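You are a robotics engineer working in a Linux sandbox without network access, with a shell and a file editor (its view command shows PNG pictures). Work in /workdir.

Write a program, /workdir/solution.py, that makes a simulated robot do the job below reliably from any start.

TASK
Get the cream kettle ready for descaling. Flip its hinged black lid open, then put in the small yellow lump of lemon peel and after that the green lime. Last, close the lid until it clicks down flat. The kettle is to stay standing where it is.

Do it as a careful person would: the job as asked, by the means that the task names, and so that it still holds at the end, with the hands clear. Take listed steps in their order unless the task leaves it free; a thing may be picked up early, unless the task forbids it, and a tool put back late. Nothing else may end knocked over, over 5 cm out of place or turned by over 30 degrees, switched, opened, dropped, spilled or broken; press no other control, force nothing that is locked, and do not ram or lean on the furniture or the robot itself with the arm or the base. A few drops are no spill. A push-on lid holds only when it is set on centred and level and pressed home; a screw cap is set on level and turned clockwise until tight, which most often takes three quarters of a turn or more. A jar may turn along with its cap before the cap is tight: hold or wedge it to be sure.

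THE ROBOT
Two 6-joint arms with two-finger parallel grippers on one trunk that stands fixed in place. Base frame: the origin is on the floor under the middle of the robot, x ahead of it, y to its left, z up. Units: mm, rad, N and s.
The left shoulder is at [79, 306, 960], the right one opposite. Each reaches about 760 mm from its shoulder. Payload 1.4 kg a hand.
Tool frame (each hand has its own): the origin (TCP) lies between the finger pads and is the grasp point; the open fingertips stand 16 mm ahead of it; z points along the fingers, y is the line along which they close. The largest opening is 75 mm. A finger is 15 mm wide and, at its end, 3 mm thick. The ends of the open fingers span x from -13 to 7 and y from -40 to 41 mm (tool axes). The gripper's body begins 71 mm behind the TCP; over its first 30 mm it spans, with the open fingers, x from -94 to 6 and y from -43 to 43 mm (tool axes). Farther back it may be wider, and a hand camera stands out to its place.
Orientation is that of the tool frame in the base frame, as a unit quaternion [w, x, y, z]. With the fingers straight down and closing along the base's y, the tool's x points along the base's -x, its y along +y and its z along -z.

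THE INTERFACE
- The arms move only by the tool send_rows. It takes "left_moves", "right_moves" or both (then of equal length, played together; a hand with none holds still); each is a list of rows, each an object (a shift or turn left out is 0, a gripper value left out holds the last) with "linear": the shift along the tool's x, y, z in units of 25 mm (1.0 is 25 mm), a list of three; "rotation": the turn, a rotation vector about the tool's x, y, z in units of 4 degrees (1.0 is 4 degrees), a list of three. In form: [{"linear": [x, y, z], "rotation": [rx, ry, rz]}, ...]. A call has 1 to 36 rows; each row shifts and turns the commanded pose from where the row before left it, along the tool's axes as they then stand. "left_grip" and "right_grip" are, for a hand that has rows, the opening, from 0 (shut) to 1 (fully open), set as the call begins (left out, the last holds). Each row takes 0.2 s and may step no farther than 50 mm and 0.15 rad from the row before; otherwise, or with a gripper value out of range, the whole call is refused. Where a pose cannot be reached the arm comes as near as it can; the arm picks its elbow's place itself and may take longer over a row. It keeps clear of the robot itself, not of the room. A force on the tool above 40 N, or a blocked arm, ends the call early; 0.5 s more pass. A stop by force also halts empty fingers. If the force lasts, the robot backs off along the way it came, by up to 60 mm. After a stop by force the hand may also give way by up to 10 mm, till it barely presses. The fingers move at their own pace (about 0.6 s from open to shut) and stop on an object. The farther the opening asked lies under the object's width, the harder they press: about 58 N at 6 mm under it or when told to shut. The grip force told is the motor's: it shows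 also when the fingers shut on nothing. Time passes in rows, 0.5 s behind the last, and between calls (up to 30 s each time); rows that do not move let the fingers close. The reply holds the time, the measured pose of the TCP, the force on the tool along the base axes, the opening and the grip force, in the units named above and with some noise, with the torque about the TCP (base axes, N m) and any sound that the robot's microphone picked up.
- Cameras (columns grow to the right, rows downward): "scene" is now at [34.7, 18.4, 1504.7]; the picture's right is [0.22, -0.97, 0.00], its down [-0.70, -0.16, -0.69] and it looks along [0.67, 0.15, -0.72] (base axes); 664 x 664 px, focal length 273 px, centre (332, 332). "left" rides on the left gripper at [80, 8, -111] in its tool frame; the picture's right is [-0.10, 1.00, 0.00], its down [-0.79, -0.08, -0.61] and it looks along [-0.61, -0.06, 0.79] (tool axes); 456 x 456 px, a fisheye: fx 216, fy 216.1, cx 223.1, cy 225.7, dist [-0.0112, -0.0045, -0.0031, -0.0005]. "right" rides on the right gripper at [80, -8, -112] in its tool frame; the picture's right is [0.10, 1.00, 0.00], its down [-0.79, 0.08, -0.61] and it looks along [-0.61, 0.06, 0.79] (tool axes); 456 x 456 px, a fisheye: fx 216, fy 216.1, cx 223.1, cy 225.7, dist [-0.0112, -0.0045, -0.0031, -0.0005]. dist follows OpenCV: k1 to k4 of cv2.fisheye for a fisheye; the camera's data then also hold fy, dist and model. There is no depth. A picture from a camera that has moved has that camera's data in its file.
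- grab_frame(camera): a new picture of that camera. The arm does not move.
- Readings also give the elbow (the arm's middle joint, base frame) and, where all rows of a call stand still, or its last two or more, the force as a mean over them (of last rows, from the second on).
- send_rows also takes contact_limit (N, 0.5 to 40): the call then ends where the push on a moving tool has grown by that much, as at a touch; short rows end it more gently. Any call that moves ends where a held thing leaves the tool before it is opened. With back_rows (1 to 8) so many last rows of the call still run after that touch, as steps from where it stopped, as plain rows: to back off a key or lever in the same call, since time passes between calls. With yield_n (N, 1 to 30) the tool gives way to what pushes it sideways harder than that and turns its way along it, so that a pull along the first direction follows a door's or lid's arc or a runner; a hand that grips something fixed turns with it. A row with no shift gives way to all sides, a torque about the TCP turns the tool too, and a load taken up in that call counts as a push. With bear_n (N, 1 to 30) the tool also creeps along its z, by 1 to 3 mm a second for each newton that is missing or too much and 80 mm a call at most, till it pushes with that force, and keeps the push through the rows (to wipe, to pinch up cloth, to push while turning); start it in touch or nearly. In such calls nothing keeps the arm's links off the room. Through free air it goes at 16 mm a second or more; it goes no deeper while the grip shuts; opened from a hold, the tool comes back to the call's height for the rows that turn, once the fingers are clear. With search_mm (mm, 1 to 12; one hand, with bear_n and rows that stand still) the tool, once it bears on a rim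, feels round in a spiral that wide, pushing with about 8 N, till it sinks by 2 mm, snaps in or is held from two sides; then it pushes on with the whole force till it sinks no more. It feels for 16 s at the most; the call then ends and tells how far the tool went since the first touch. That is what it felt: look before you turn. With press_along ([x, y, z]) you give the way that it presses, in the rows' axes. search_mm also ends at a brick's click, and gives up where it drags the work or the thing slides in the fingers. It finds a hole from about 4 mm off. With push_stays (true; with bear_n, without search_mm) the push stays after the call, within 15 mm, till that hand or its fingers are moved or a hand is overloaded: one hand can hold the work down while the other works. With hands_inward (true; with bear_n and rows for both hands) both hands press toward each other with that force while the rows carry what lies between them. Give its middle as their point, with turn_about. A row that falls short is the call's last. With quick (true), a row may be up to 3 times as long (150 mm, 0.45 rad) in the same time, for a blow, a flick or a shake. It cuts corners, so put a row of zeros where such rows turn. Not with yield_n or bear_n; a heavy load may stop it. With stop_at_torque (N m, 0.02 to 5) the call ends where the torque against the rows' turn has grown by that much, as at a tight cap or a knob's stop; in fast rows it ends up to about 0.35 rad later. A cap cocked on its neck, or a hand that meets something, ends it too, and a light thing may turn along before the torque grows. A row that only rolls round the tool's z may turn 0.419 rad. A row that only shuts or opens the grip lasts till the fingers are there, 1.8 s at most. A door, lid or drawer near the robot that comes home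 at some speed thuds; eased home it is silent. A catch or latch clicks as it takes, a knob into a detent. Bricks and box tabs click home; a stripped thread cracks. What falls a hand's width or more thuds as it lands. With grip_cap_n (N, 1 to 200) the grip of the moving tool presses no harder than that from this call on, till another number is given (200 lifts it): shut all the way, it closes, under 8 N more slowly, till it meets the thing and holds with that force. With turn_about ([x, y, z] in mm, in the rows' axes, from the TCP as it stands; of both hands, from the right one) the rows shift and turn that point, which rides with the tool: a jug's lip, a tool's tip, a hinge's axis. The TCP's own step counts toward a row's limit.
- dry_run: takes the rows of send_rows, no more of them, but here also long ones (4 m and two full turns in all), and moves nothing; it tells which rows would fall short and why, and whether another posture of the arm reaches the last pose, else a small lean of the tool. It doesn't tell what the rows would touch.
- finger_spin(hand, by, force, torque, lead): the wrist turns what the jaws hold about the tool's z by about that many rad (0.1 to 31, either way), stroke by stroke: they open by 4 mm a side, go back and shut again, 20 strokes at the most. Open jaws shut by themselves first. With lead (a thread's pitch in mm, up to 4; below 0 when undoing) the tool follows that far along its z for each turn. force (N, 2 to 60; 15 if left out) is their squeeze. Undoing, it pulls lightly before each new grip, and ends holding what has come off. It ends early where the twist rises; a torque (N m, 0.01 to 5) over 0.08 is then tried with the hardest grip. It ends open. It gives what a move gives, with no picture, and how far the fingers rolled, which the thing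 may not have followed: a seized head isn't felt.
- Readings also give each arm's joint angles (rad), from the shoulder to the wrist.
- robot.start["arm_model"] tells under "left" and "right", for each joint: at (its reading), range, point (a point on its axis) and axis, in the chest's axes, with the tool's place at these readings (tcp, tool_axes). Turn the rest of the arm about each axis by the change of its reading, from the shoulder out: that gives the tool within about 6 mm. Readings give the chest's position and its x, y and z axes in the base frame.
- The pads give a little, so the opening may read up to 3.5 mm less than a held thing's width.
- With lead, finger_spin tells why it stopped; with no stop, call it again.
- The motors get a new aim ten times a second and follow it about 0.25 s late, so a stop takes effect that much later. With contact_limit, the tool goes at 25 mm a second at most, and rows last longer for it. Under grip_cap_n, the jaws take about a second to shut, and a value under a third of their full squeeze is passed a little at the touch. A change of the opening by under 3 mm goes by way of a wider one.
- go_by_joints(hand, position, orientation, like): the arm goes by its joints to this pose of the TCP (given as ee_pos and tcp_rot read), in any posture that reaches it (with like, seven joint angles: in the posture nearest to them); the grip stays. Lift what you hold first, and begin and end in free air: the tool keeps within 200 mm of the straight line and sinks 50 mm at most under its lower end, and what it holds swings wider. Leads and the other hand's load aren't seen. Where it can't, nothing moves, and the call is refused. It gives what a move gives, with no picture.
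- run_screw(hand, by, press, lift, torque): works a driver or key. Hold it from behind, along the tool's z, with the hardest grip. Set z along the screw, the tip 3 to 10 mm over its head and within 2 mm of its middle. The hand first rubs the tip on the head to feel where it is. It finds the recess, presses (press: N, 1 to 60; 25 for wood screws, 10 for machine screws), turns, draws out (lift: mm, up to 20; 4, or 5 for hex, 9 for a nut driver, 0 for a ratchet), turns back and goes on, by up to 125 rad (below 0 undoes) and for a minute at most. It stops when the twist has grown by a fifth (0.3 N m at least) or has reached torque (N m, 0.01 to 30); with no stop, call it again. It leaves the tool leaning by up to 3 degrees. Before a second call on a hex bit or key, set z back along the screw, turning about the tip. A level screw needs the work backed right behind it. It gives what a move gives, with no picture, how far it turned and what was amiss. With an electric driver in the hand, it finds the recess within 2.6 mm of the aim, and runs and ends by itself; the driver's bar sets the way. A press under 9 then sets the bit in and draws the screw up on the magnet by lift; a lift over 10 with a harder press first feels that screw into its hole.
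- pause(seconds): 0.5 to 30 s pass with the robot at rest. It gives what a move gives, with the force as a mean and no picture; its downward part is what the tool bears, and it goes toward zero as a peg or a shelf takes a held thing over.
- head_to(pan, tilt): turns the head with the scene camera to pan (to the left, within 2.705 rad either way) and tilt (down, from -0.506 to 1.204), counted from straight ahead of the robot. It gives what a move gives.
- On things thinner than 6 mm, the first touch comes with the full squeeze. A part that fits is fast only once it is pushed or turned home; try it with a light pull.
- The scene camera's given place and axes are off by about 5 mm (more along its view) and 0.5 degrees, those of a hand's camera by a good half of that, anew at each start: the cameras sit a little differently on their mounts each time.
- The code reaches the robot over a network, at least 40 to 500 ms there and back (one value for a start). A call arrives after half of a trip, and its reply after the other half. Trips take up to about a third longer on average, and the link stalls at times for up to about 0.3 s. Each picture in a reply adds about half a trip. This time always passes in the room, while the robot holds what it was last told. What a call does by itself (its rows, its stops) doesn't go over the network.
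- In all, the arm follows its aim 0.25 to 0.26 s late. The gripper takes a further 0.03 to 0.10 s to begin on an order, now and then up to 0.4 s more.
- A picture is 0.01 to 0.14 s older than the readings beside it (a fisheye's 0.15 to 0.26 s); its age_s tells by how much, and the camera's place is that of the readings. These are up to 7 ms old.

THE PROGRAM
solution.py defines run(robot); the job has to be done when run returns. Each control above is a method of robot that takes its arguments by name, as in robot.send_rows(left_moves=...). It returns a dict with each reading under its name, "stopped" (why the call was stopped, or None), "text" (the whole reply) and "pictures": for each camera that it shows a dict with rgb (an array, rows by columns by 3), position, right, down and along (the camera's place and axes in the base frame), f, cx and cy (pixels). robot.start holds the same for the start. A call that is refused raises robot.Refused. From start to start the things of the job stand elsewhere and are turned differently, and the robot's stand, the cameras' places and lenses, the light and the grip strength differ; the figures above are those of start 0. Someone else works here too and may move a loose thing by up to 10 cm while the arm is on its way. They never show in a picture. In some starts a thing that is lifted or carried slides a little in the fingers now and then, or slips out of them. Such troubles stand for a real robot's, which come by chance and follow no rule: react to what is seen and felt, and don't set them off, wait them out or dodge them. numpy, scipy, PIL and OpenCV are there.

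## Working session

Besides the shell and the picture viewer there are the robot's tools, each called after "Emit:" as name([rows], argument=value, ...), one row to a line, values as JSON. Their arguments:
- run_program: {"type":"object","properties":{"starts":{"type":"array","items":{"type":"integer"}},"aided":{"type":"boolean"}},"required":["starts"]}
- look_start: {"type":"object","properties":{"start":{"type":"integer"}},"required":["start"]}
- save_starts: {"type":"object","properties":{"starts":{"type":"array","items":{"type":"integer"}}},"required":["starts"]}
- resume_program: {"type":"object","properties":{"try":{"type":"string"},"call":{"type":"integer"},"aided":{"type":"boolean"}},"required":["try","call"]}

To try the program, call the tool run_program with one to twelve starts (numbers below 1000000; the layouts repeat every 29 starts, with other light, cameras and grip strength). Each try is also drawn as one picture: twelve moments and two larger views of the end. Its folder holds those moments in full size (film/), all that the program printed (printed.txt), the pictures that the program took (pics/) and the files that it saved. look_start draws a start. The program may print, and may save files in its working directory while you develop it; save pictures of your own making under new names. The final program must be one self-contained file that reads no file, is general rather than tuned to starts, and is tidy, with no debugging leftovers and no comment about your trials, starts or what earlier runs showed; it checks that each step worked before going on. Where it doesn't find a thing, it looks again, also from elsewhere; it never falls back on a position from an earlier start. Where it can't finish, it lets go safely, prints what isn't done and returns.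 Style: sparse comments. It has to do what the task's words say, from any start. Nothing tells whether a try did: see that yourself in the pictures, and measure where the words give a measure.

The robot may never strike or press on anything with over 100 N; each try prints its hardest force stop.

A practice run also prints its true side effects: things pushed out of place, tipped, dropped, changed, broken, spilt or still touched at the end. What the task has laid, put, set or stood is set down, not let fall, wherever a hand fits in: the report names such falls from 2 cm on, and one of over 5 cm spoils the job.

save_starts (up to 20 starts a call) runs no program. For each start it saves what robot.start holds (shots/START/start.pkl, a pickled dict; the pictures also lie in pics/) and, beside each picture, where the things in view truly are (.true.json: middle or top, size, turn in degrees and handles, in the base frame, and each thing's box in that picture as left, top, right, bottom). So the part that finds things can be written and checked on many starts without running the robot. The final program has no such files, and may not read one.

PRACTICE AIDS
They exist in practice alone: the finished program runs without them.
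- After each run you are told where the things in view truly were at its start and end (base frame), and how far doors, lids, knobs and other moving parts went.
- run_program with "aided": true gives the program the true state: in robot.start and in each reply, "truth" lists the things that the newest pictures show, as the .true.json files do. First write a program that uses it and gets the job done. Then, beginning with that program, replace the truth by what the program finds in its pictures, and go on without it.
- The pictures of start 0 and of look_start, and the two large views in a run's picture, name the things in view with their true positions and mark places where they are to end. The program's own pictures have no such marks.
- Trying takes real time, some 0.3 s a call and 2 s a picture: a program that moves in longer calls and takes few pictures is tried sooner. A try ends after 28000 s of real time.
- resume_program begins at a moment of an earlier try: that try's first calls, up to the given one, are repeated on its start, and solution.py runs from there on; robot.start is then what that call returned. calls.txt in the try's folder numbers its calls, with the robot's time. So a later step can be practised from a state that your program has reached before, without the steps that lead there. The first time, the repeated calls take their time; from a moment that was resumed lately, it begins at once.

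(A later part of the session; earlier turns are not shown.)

View /workdir/dev/v.png

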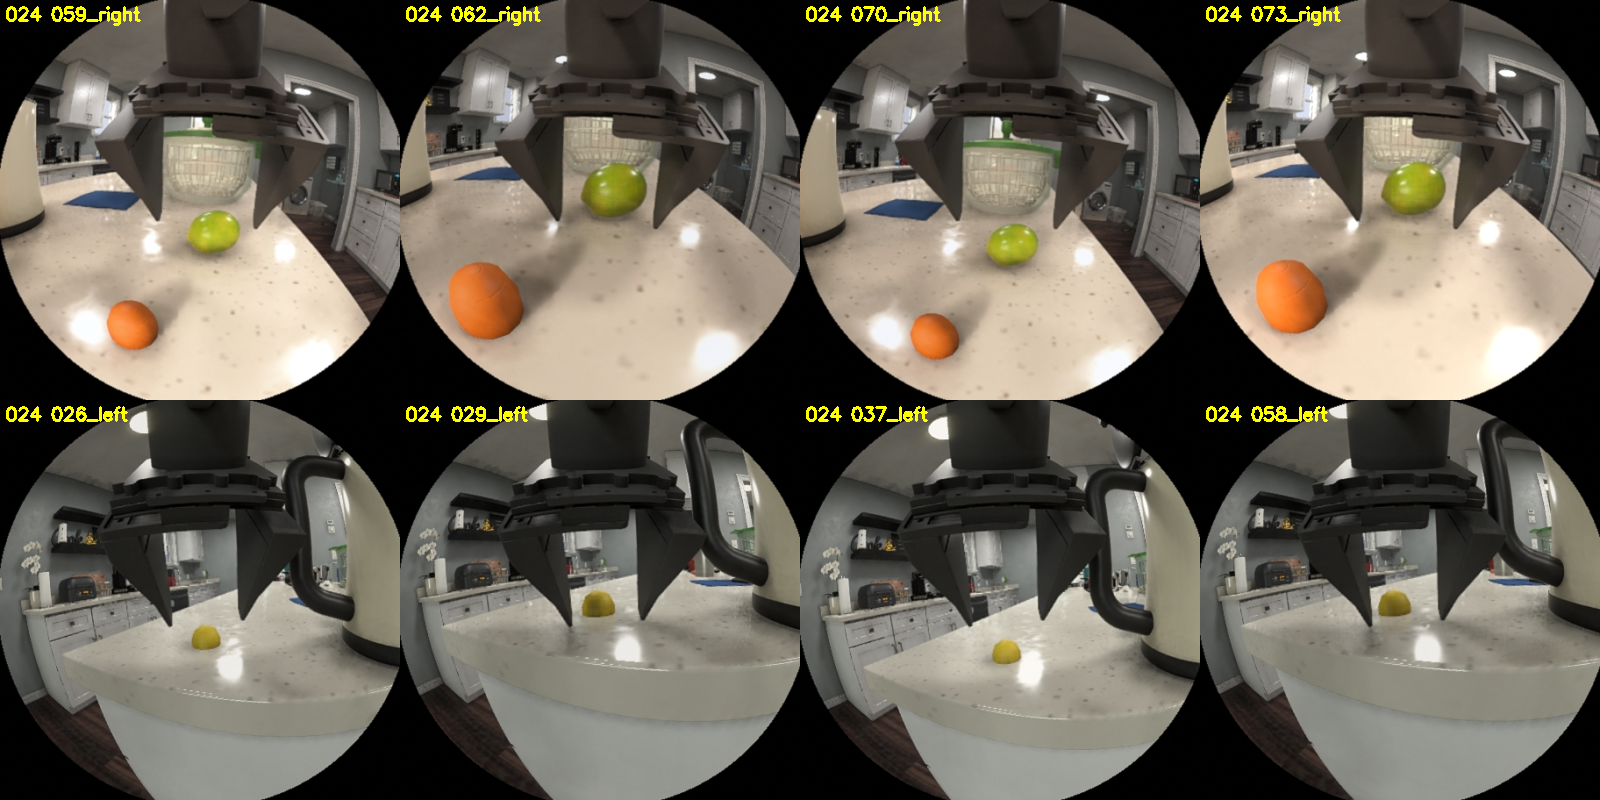

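```bash
cd /workdir; ls; wc -l src/*; cat build.sh; cat src/a_head.py src/b_vision.py
```

```text
build.sh
dev
pics
runs
shots
solution.py
src
src_v1
start0
   91 src/a_head.py
  110 src/b2_things.py
  382 src/b_vision.py
  432 src/c_plan.py
  142 src/d_arm.py
  403 src/e_job.py
 1560 total
#!/bin/bash
# build.sh [final | VERBOSE LOOKS [extra.py]]
cd /workdir
python3 - "$@" <<'PY'
import sys,re
parts=[open('src/'+f).read().strip('\n') for f in ('a_head.py','b_vision.py','b2_things.py','c_plan.py','d_arm.py','e_job.py')]
s='\n\n\n'.join(parts)+'\n'
if sys.argv[1:2]==['final']:
    s=''.join(l for l in s.splitlines(True) if '#DEV' not in l)
else:
    a=sys.argv[1:]+['0','0']
    if len(sys.argv)>3: s+='\n'+open(sys.argv[3]).read()
    s+=open('dev/hook.py').read()+f'VERBOSE={a[0]}\nLOOKS={a[1]}\n'
open('solution.py','w').write(s);compile(s,'solution.py','exec');print(len(s.splitlines()),'lines')
PY
"""Open the kettle's lid, put in the lemon peel and then the lime, and close the lid."""
import itertools

import cv2
import numpy as np
from scipy.spatial.transform import Rotation

# Lengths are in mm and angles in rad.
DEG = np.pi / 180
UP = np.array([0.0, 0.0, 1.0])
COUNTER = 914.0

# The kettle in its own frame: origin under the body's axis, x toward the handle.
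HINGE = np.array([61.7, 0.0, 200.0])
KNOB = np.array([-12.8, 0.0, 223.0])
RIM = 198.0
LID_OPEN = 82 * DEG
WALL = np.array([[12, 77.2], [30, 78], [80, 72.6], [115, 68.5], [150, 65], [RIM, 59.1]])
HANDLE = np.insert([[60, 178.5], [80, 180.9], [100, 181.6], [112.7, 174.9], [119.8, 165.3], [122.5, 151.4], [123.4, 130],
                    [124.8, 105], [126.5, 80], [125.1, 63], [114.9, 50.5], [100.6, 44.6], [78.5, 40.2]], 1, 0, axis=1)
HANDLE_RADIUS = 11.3
SWITCH = np.array([[38, -66, 22], [58, -101, 22]], float)


class Trouble(Exception):
    """A step went wrong and may be tried again."""


class Stopped(Trouble):
    """A move was ended early, by force or by the loss of what the hand held."""


def unit(v):
    v = np.asarray(v, float)
    return v / np.linalg.norm(v, axis=-1, keepdims=True)


def norm(v):
    return np.linalg.norm(v, axis=-1)


def turn(vector):
    return Rotation.from_rotvec(vector).as_matrix()


def turn_of(matrix):
    return Rotation.from_matrix(matrix).as_rotvec()


def about(axis, angle):
    """Rotation matrices about axis 0, 1 or 2, for any array of angles."""
    angle = np.asarray(angle, float)
    i, j = (axis + 1) % 3, (axis + 2) % 3
    out = np.zeros(angle.shape + (3, 3))
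    out[..., axis, axis] = 1
    out[..., i, i] = out[..., j, j] = np.cos(angle)
    out[..., j, i] = np.sin(angle)
    out[..., i, j] = -np.sin(angle)
    return out


def apply(matrix, v):
    return (matrix @ np.asarray(v, float)[..., None])[..., 0]


def grid(*ranges):
    return [g.ravel() for g in np.meshgrid(*[np.asarray(r, float) for r in ranges], indexing="ij")]


def ring(radius, z, x=0.0, n=48):
    a = np.arange(n) * 2 * np.pi / n
    return np.stack([x + radius * np.cos(a), radius * np.sin(a), np.full(n, float(z))], -1)


def swung(points, angle):
    """Where points of the shut lid are when it stands open by that angle."""
    return HINGE + apply(about(1, angle), np.asarray(points, float) - HINGE)


class Kettle:
    def __init__(self, foot, yaw, lid=0.0):
        self.foot, self.yaw, self.lid = np.asarray(foot, float), float(yaw), float(lid)
        self.axes = about(2, yaw)

    def to_base(self, points):
        return self.foot + np.asarray(points, float) @ self.axes.T

    def to_own(self, points):
        return (np.asarray(points, float) - self.foot) @ self.axes


# ---------------------------------------------------------------- pictures

class Picture:
    def __init__(self, data):
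        self.rgb = np.asarray(data["rgb"])[..., :3].astype(np.float32)
        gray = self.rgb.mean(-1)
        self.position = np.array(data["position"], float)
        axes = np.array([data["right"], data["down"], data["along"]], float).T
        self.axes = Rotation.from_matrix(axes).as_matrix()
        self.focal = np.array([data["f"], data.get("fy", data["f"])], float)
        self.centre = np.array([data["cx"], data["cy"]], float)
        self.dist = data.get("dist")
        self.usable = np.zeros(gray.shape, np.uint8)
        if self.dist is None:
            self.usable[3:-3, 3:-3] = 1
        else:
            size = gray.shape[0]
            cv2.circle(self.usable, (size // 2, size // 2), size // 2 - 8, 1, -1)
        pale = self.rgb[(self.rgb.min(-1) > 0.7 * self.rgb.max(-1)) & (gray > np.percentile(gray, 60))]
        cast = np.median(pale / pale.mean(-1, keepdims=True), 0) if len(pale) > 500 else np.ones(3)
        self.balanced = (self.rgb / cast).astype(np.float32)
        self.white = np.percentile(gray, 90)
        # Anything coloured counts as light, so that only black things are dark.
        colourful = cv2.GaussianBlur(self.balanced, (0, 0), 0.7)
        self.light = gray + np.clip(np.ptp(colourful, axis=-1) - 8, 0, None)
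        self.tones = np.dstack([self.light, np.clip(colourful[..., :2].min(-1) - colourful[..., 2], -12, 48)])

    def hide(self, centres, radii):
        """Marks what lies behind these balls as not to be used."""
        local = (centres - self.position) @ self.axes
        for pixel, place, radius in zip(self.pixels(local), local, radii):
            if place[2] > 0.3 * norm(place) and norm(place) > 1.5 * radius:
                size = 1.15 * self.focal[0] * radius / (place[2] if self.dist is None else norm(place))
                cv2.circle(self.usable, tuple(int(v) for v in pixel), int(size + 2), 0, -1)

    def stretch(self, angle):
        k, t = self.dist, angle * angle
        return 1 + t * (k[0] + t * (k[1] + t * (k[2] + t * k[3])))

    def pixels(self, local):
        """Pixels of points given in the camera's own axes."""
        if self.dist is None:
            scale = 1 / np.maximum(local[..., 2], 1e-3)
        else:
            off = np.hypot(local[..., 0], local[..., 1]) + 1e-9
            angle = np.minimum(np.arctan2(off, local[..., 2]), 1.6)
            scale = angle * self.stretch(angle) / off
        return self.centre + self.focal * local[..., :2] * scale[..., None]

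    def project(self, points):
        return self.pixels((np.asarray(points, float) - self.position) @ self.axes)

    def rays(self, pixels):
        flat = (np.asarray(pixels, float) - self.centre) / self.focal
        if self.dist is None:
            return unit(np.concatenate([flat, np.ones_like(flat[..., :1])], -1)) @ self.axes.T
        off = norm(flat)[..., None] + 1e-9
        angle = off
        for _ in range(6):
            angle = off / self.stretch(angle)
        return np.concatenate([flat / off * np.sin(angle), np.cos(angle)], -1) @ self.axes.T

    def on_level(self, pixels, z):
        rays = self.rays(pixels)
        return self.position + rays * ((z - self.position[2]) / np.minimum(rays[..., 2:], -1e-3))


def sample(image, pixels):
    flat = np.asarray(pixels, np.float32).reshape(-1, 2)
    padded = np.zeros(((len(flat) // 256 + 1) * 256, 2), np.float32)
    padded[:len(flat)] = flat
    values = cv2.remap(image, padded.reshape(-1, 256, 2), None, cv2.INTER_LINEAR)
    return values.reshape((-1,) + image.shape[2:])[:len(flat)].reshape(pixels.shape[:-1] + image.shape[2:])


# Edges of a finger (tool frame, y from its pad outward), and the shifts that a hand's camera may have on its mount.
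FINGER_EDGES = np.concatenate([np.linspace(*edge) for edge in (
    ([8.2, 23, -53.4], [8.2, 7.3, -16], 16), ([8.2, 6.1, -12], [8.2, 1.7, 13], 8), ([-10, 0, 10], [-39, 0, -34], 16))]
).reshape(-1, 2, 3)
MOUNT_SHIFTS = np.stack(grid(*[range(-9, 10)] * 3), -1)


def match_fingers(picture, p, axes, opening):
    """For each shift of the camera, how well the fingers' edges lie on the picture's."""
    pairs = p + np.concatenate([(FINGER_EDGES + [0, opening / 2, 0]) * [1, way, 1] for way in (1, -1)]) @ axes.T
    normals = np.repeat(unit(np.diff(picture.project(pairs), axis=1))[..., ::-1] * [1, -1], 2, 1)
    pixels = picture.project(pairs - (MOUNT_SHIFTS @ axes.T)[:, None, None])
    a, b = (sample(picture.light, pixels + way * normals) for way in (1.2, -1.2))
    return np.minimum(np.abs(a - b) / (a + b + 25) / 0.25, 1).mean((1, 2))


# ---------------------------------------------------------------- seeing the kettle

def wall_at(z):
    return np.interp(z, WALL[:, 0], WALL[:, 1])


def on_wall(bearing, z):
    return np.stack(np.broadcast_arrays(wall_at(z) * np.cos(bearing), wall_at(z) * np.sin(bearing), z), -1)


def lid_cloud():
    profile = ((52.7, 193.7), (58.9, 199.7), (58.4, 201.9), (55, 204), (40, 207.3), (20, 210), (2, 211.4))
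    points = np.concatenate([ring(r, z, n=72) for r, z in profile])
    points[:, 0] = np.maximum(points[:, 0], -41.8)
    return points


def gauge_edge():
    """The frame of the water gauge, and the ways out of it."""
    z, across = np.arange(41, 146, 9.2), np.array([-8, -3, 3, 8])
    edges = [(12, z, [1, 0, 0]), (-12, z, [-1, 0, 0]), (across, 36.3, -UP), (across, 146.3, UP)]
    points = [on_wall(-102 * DEG + aside / wall_at(z), z) for aside, z, _ in edges]
    return np.concatenate(points), np.concatenate([np.tile(edge[2], (len(p), 1)) for edge, p in zip(edges, points)])


SPOUT = 59.4 + 19 * np.exp(-(np.arange(-180, 180, 5) / 16.6) ** 2)
LIP_LINE = ring(SPOUT, 194, n=72)
MOUTH_CLOUD = np.concatenate([LIP_LINE, ring(SPOUT, RIM, n=72)])
LID_CLOUD = lid_cloud()
HEAD_CLOUD = np.concatenate([ring(r, z, KNOB[0], 24) for r, z in ((9.6, 219), (11.7, 222.2), (11.7, 225.4), (9.8, 227))])
NECK_CLOUD = np.concatenate([ring(5.3, z, KNOB[0], 16) for z in (210, 222)])
PIN_CLOUD = HINGE + np.concatenate([ring(3.2, y, n=12) for y in (-13.8, 13.8)])[:, [0, 2, 1]]
BASE_CLOUD = np.concatenate([ring(76, 0), ring(76, 11)])
PADDLE_CLOUD = np.array(list(itertools.product((97, 125), (-11.7, 11.7), (21, 26)))) @ about(2, -60 * DEG).T
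GAUGE_EDGE = gauge_edge()
MOUTH, LID, HEAD, NECK, PIN, BASE, PADDLE, GRIP, GAUGE, SEAM, LIP, SIDE = range(12)


def behind_body(points, eye):
    steps = points[:, None] + unit(eye - points)[:, None] * np.arange(5, 260, 6)[:, None]
    return ((norm(steps[..., :2]) < wall_at(steps[..., 2]) - 1) & (steps[..., 2] < RIM - 3)).any(1)


def resampled(line, at):
    return np.stack([np.interp(at, np.arange(len(line)), column) for column in line.T], -1)


def kettle_outline(eye, lid):
    """Points on the kettle's edges as seen from eye (kettle frame), the ways from dark to light there, and their parts."""
    ahead = unit([0, 0, 170] - eye)
    across = unit(np.cross(ahead, UP))
    view = np.array([across, np.cross(ahead, across), ahead])

    def flat(points):
        local = (points - eye) @ view.T
        return (500 * local[:, :2] / np.maximum(local[:, 2:], 10)).astype(np.float32)

    def convex(cloud, spacing):
        hull = cloud[cv2.convexHull(flat(cloud), returnPoints=False)[:, 0]]
        closed = np.vstack([hull, hull[:1]])
        along = np.concatenate([[0], np.cumsum(norm(np.diff(flat(closed), axis=0)))]) * norm(cloud.mean(0) - eye) / 500
        at = np.interp(np.arange(spacing / 2, along[-1], spacing), along, np.arange(len(along)))
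        points = resampled(closed, at)
        out = unit(np.cross(np.diff(closed, axis=0)[at.astype(int)], points - eye))
        return points, out * np.sign(np.sum(out * (points - cloud.mean(0)), -1))[:, None], flat(hull)

    def facing(points, out, least=0.25):
        front = np.sum(unit(points[:, :2]) * unit(eye[:2] - points[:, :2]), -1) > least
        return points[front], np.broadcast_to(out, points.shape)[front]

    parts = [convex(*c) for c in ((MOUTH_CLOUD, 6), (swung(LID_CLOUD, lid), 5), (swung(HEAD_CLOUD, lid), 2.5),
                                  (swung(NECK_CLOUD, lid), 2.5), (PIN_CLOUD, 4), (BASE_CLOUD, 8), (PADDLE_CLOUD, 5))]
    hulls = [part[2] for part in parts[:BASE]]
    parts = [part[:2] for part in parts]

    spine = resampled(HANDLE, np.arange(0.4, len(HANDLE) - 1.3, 0.34))
    side = unit(np.cross(np.gradient(spine, axis=0), spine - eye))
    side = np.vstack([side, -side])
    parts.append((np.vstack([spine, spine]) + HANDLE_RADIUS * side, side))

    parts += [facing(*GAUGE_EDGE, 0.4), facing(ring(75, 11.2, n=60), UP), facing(LIP_LINE, -UP, 0.1)]
    z = np.arange(16, RIM - 12, 5.0)
    taper = (wall_at(z + 4) - wall_at(z - 4)) / 8
    aside = np.arccos(np.clip((wall_at(z) + taper * (eye[2] - z)) / norm(eye[:2]), -1, 1))
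    sides = np.concatenate([on_wall(np.arctan2(eye[1], eye[0]) + way * aside, z) for way in (1, -1)])
    sides = sides[(sides[:, 2] < 160) | (sides[:, 0] > -35)]
    parts.append((sides, -unit(sides * [1, 1, 0])))

    kept = []
    for part, (points, out) in enumerate(parts):
        probe = points + 1.5 * out
        keep = ~behind_body(probe, eye) | (part in (GAUGE, SIDE))
        keep &= (norm(np.cross(unit(probe - eye)[:, None], spine - eye)) > HANDLE_RADIUS).all(1)
        for other, hull in enumerate(hulls):
            if other != part and (other, part) != (MOUTH, LIP):
                keep &= np.array([cv2.pointPolygonTest(hull, (x, y), False) < 0 for x, y in flat(probe).tolist()], bool)
        if part == BASE:
            keep &= points[:, 2] < 2
        if part == MOUTH:
            keep &= (points[:, 2] > RIM - 1) & (norm(eye) > 550)
        kept.append((points[keep], out[keep], np.full(keep.sum(), part)))
    return [np.concatenate(k) for k in zip(*kept)]


def rise(inner, outer, part):
    """The step between two tones: from dark to light, or onto the cream body from anything else."""
    light, yellow = np.moveaxis(outer - inner, -1, 0)
    return np.where(part == SIDE, np.abs(light) + 5 * yellow, np.where(part == LIP, 0.8 * light + 4 * yellow, light))


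def clearness(inner, outer, part):
    return rise(inner, outer, part) / (inner[..., 0] + outer[..., 0] + 25) / np.where(part >= LIP, 0.22, 0.32)


def contrast(picture, pixels, normals, part, reach):
    """How well the pixels lie on edges, each from -0.65 to 0.75."""
    inner, outer = (sample(picture.tones, pixels + way * normals) for way in (-reach, reach))
    return (clearness(inner, outer, part).clip(-0.4, 1) - 0.25) * sample(picture.usable, pixels)


def edge_offsets(picture, pixels, normals, part, reach):
    """Offset along each normal to the best edge, and that edge's weight."""
    steps = np.arange(-reach - 2, reach + 2.01, 0.5)
    along = normals[:, None, ::-1] * [1, -1]
    line = pixels[:, None] + normals[:, None] * steps[:, None]
    profile = sample(picture.tones, line + np.array([-1, 0, 1])[:, None, None, None] * along).mean(0)
    slope = rise(profile[:, 2:-6], profile[:, 6:-2], part[:, None])
    strength = clearness(profile[:, :-8], profile[:, 8:], part[:, None])
    steps = steps[4:-4]
    peak = np.zeros(slope.shape, bool)
    peak[:, 1:-1] = (slope[:, 1:-1] >= slope[:, 2:]) & (slope[:, 1:-1] > slope[:, :-2])
    best = np.argmax(peak * strength.clip(0, 1.3) * (1 - 0.5 * (steps / reach) ** 2), 1).clip(1, len(steps) - 2)
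    rows = np.arange(len(best))
    low, mid, high = (slope[rows, best + k] for k in (-1, 0, 1))
    fine = np.clip(0.25 * (low - high) / np.minimum(low - 2 * mid + high, -1e-3), -0.25, 0.25)
    return steps[best] + fine, strength[rows, best].clip(0, 1) * peak[rows, best]


class KettleFit:
    """Where a picture shows the kettle: x is a shift, a turn about a pivot (base axes) and a change of the lid's angle."""

    def __init__(self, picture, kettle, pivot, spread, x=(0,) * 7):
        self.picture, self.kettle, self.pivot = picture, kettle, np.asarray(pivot, float)
        self.spread, self.x = np.asarray(spread, float), np.array(x, float)
        self.quality = 0.0

    @property
    def lid(self):
        return self.kettle.lid + self.x[6]

    def found(self):
        return Kettle((self.kettle.foot + self.x[:3]) * [1, 1, 0] + COUNTER * UP, self.kettle.yaw + self.x[5], self.lid)

    def place(self, points, x):
        return self.pivot + x[:3] + (self.kettle.to_base(points) - self.pivot) @ turn(x[3:6]).T

    def outline(self, x):
        eye = self.kettle.to_own(self.pivot + (self.picture.position - self.pivot - x[:3]) @ turn(x[3:6]))
        points, out, part = kettle_outline(eye, self.kettle.lid + x[6])
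        pixels = self.picture.project(self.place(points, x))
        normals = unit(self.picture.project(self.place(points + out, x)) - pixels)
        seen = sample(self.picture.usable, pixels) > 0
        return points[seen], part[seen], pixels[seen], normals[seen]

    def swings(self, span, count):
        """First guesses for a hand's camera: the outline turned about the eye and moved nearer or farther."""
        points, part, _, normals = self.outline(self.x)
        eye, axes = self.picture.position, self.picture.axes
        local = (self.place(points, self.x) - eye) @ axes
        middle = local.mean(0)
        pan, tilt, roll, farther = grid(*[np.arange(-span, span + 1e-6, 1.2 * DEG)] * 2, np.arange(-2, 3) * 3 * DEG,
                                        np.arange(-2, 3) * 0.045)
        turns = turn(np.stack([pan, tilt, 0 * pan], -1)) @ turn(roll[:, None] * unit(middle))
        scores = -2 * (pan ** 2 + tilt ** 2 + roll ** 2) / span ** 2
        for rows in np.array_split(np.arange(len(pan)), 16):
            pixels = self.picture.pixels((local[::2] + farther[rows, None, None] * middle) @ np.swapaxes(turns[rows], 1, 2))
            scores[rows] += 2 * contrast(self.picture, pixels, normals[::2], part[::2], 3.5).sum(1)
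        guesses = []
        for _ in range(count):
            best = np.argmax(scores)
            scores[np.hypot(pan - pan[best], tilt - tilt[best]) + 0.3 * np.abs(farther - farther[best]) < 1.5 * DEG] = -np.inf
            swing = axes @ turns[best] @ axes.T
            shift = eye + swing @ (self.pivot + self.x[:3] - eye + farther[best] * axes @ middle) - self.pivot
            guesses.append(np.concatenate([shift, turn_of(swing @ turn(self.x[3:6])), self.x[6:]]))
        return guesses

    def fitter(self):
        """A function that slides the outline, as it is now, from a guess onto the picture's edges."""
        start = self.x
        points, part, pixels, normals = self.outline(start)
        on_lid = np.isin(part, (LID, HEAD, NECK))

        def pixels_at(x):
            return self.picture.project(self.place(np.where(on_lid[:, None], swung(points, x[6] - start[6]), points), x))

        slopes = np.stack([np.sum((pixels_at(start + step) - pixels) * normals, -1) / step.sum()
                           for step in np.diag([1, 1, 1, 0.005, 0.005, 0.005, 0.005])], -1)

        def slide(x, reaches):
            for reach in reaches:
                offsets, weights = edge_offsets(self.picture, pixels_at(x), normals, part, reach)
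                change = np.zeros(7)
                for _ in range(6):
                    miss = offsets - slopes @ change
                    w = weights / (1 + (miss / (0.25 * reach + 0.3)) ** 2) ** 2 / 2
                    change = np.linalg.solve(slopes.T @ (slopes * w[:, None]) + np.diag(self.spread ** -2.0),
                                             slopes.T @ (w * offsets) - x / self.spread ** 2)
                x = x + change
            hits = np.minimum(2.5 * weights, 1) / (1 + (miss / 1.3) ** 4)
            self.debug = (points, part, pixels_at(x), normals, miss, weights)  #DEV
            return (hits.sum() - 0.5 * np.sum((x / self.spread) ** 2)) / max(len(hits), 60), x

        return slide, slopes

    def refine(self, reaches):
        for reach in reaches:
            self.quality, self.x = self.fitter()[0](self.x, [reach, reach])
        return self

    def search(self, wide):
        """Tries several guesses, then random ones round the best."""
        slide, slopes = self.fitter()
        if len(slopes) < 30:
            return self
        guesses = [self.x] + self.swings(11 * DEG, 6) if wide else [self.x]
        self.x = max((slide(x, [6, 5, 4, 3, 2]) for x in guesses), key=lambda tried: tried[0])[1]
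        rng = np.random.default_rng(0)
        for jump in (6.0, 4.5, 3.0):
            slide, slopes = self.fitter()
            scatter = np.linalg.inv(slopes.T @ slopes * 6 / max(len(slopes), 30) / jump ** 2 + np.diag(self.spread ** -2.0))
            guesses = [self.x, *rng.multivariate_normal(self.x, scatter, 20)]
            self.x = max((slide(x, [5, 4, 3, 2]) for x in guesses), key=lambda tried: tried[0])[1]
        return self.refine([2])

    def find_lid(self):
        """Takes the lid's angle that suits the picture best."""
        angles = np.linspace(0, LID_OPEN, 28)
        outlines = [self.outline(np.append(self.x[:6], angle - self.kettle.lid)) for angle in angles]
        scores = [contrast(self.picture, pixels, normals, part, 2.0).sum() for _, part, pixels, normals in outlines]
        self.kettle = Kettle(self.kettle.foot, self.kettle.yaw, angles[np.argmax(scores)])
        self.x[6] = 0
        return self


def likely_stands(picture, foot, yaws, lids, shifts, tolerance):
    """A kettle for each yaw and lid, shifted to suit the picture; the best comes first."""
    guesses = []
    for yaw, lid in itertools.product(yaws, lids):
        guess = Kettle(foot, yaw, lid)
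        points, out, part = kettle_outline(guess.to_own(picture.position), lid)
        normals = unit(picture.project(guess.to_base(points + out)) - picture.project(guess.to_base(points)))
        sums = contrast(picture, picture.project(guess.to_base(points) + shifts[:, None]), normals, part, tolerance).sum(1)
        guesses.append((-sums.max(), Kettle(foot + shifts[np.argmax(sums)], yaw, lid)))
    return [guess for _, guess in sorted(guesses, key=lambda guess: guess[0])]


def fit_from_head(picture, near):
    shifts = np.stack(grid(range(-8, 9, 2), range(-8, 9, 2), [-4, 0, 4]), -1)
    guess = likely_stands(picture, near.foot, near.yaw + np.arange(-9, 10, 2) * DEG, [near.lid], shifts, 1.8)[0]
    fit = KettleFit(picture, guess, guess.foot, [30, 30, 3, 0.006, 0.006, 0.3, 1e-4])
    fit.refine([2.5, 2, 2]).find_lid().spread[6] = 0.05
    return fit.refine([2, 2])


def find_kettle(picture):
    """Searches the head camera's picture for the dark mouth over the pale body over the dark base."""
    feet = np.stack(grid(range(280, 820, 6), range(-450, 451, 6), [COUNTER]), -1)
    facing = about(2, np.arctan2(*(picture.position - feet)[:, 1::-1].T))

    def light_at(radius, z):
        return sample(picture.light, picture.project(feet[:, None] + apply(facing[:, None], ring(radius, z)[np.arange(-8, 9, 2)])))

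    def darker(a, b):
        return np.clip((b - a) / (a + b + 25) / 0.3, -0.4, 1).mean(1)

    score = (darker(light_at(50, RIM), light_at(61, RIM - 14)) + darker(light_at(25, RIM), light_at(70, 100))
             + np.minimum(darker(light_at(76, 5), light_at(78, 25)), darker(light_at(76, 5), light_at(90, 0))))
    shifts = np.stack(grid(range(-24, 25, 4), range(-24, 25, 4), [0]), -1)
    fits = []
    for _ in range(3):
        foot = feet[np.argmax(score)]
        score[norm(feet - foot) < 30] = -9
        guesses = likely_stands(picture, foot, np.arange(0, 360, 7.5) * DEG, (0, LID_OPEN), shifts, 3.0)
        for _ in range(3):
            fits.append(fit_from_head(picture, guesses[0]))
            guesses = [guess for guess in guesses if np.cos(guess.yaw - guesses[0].yaw) < 0.9]
        if any(fit.quality > 0.7 for fit in fits):
            break
    return max(fits, key=lambda fit: fit.quality)
```

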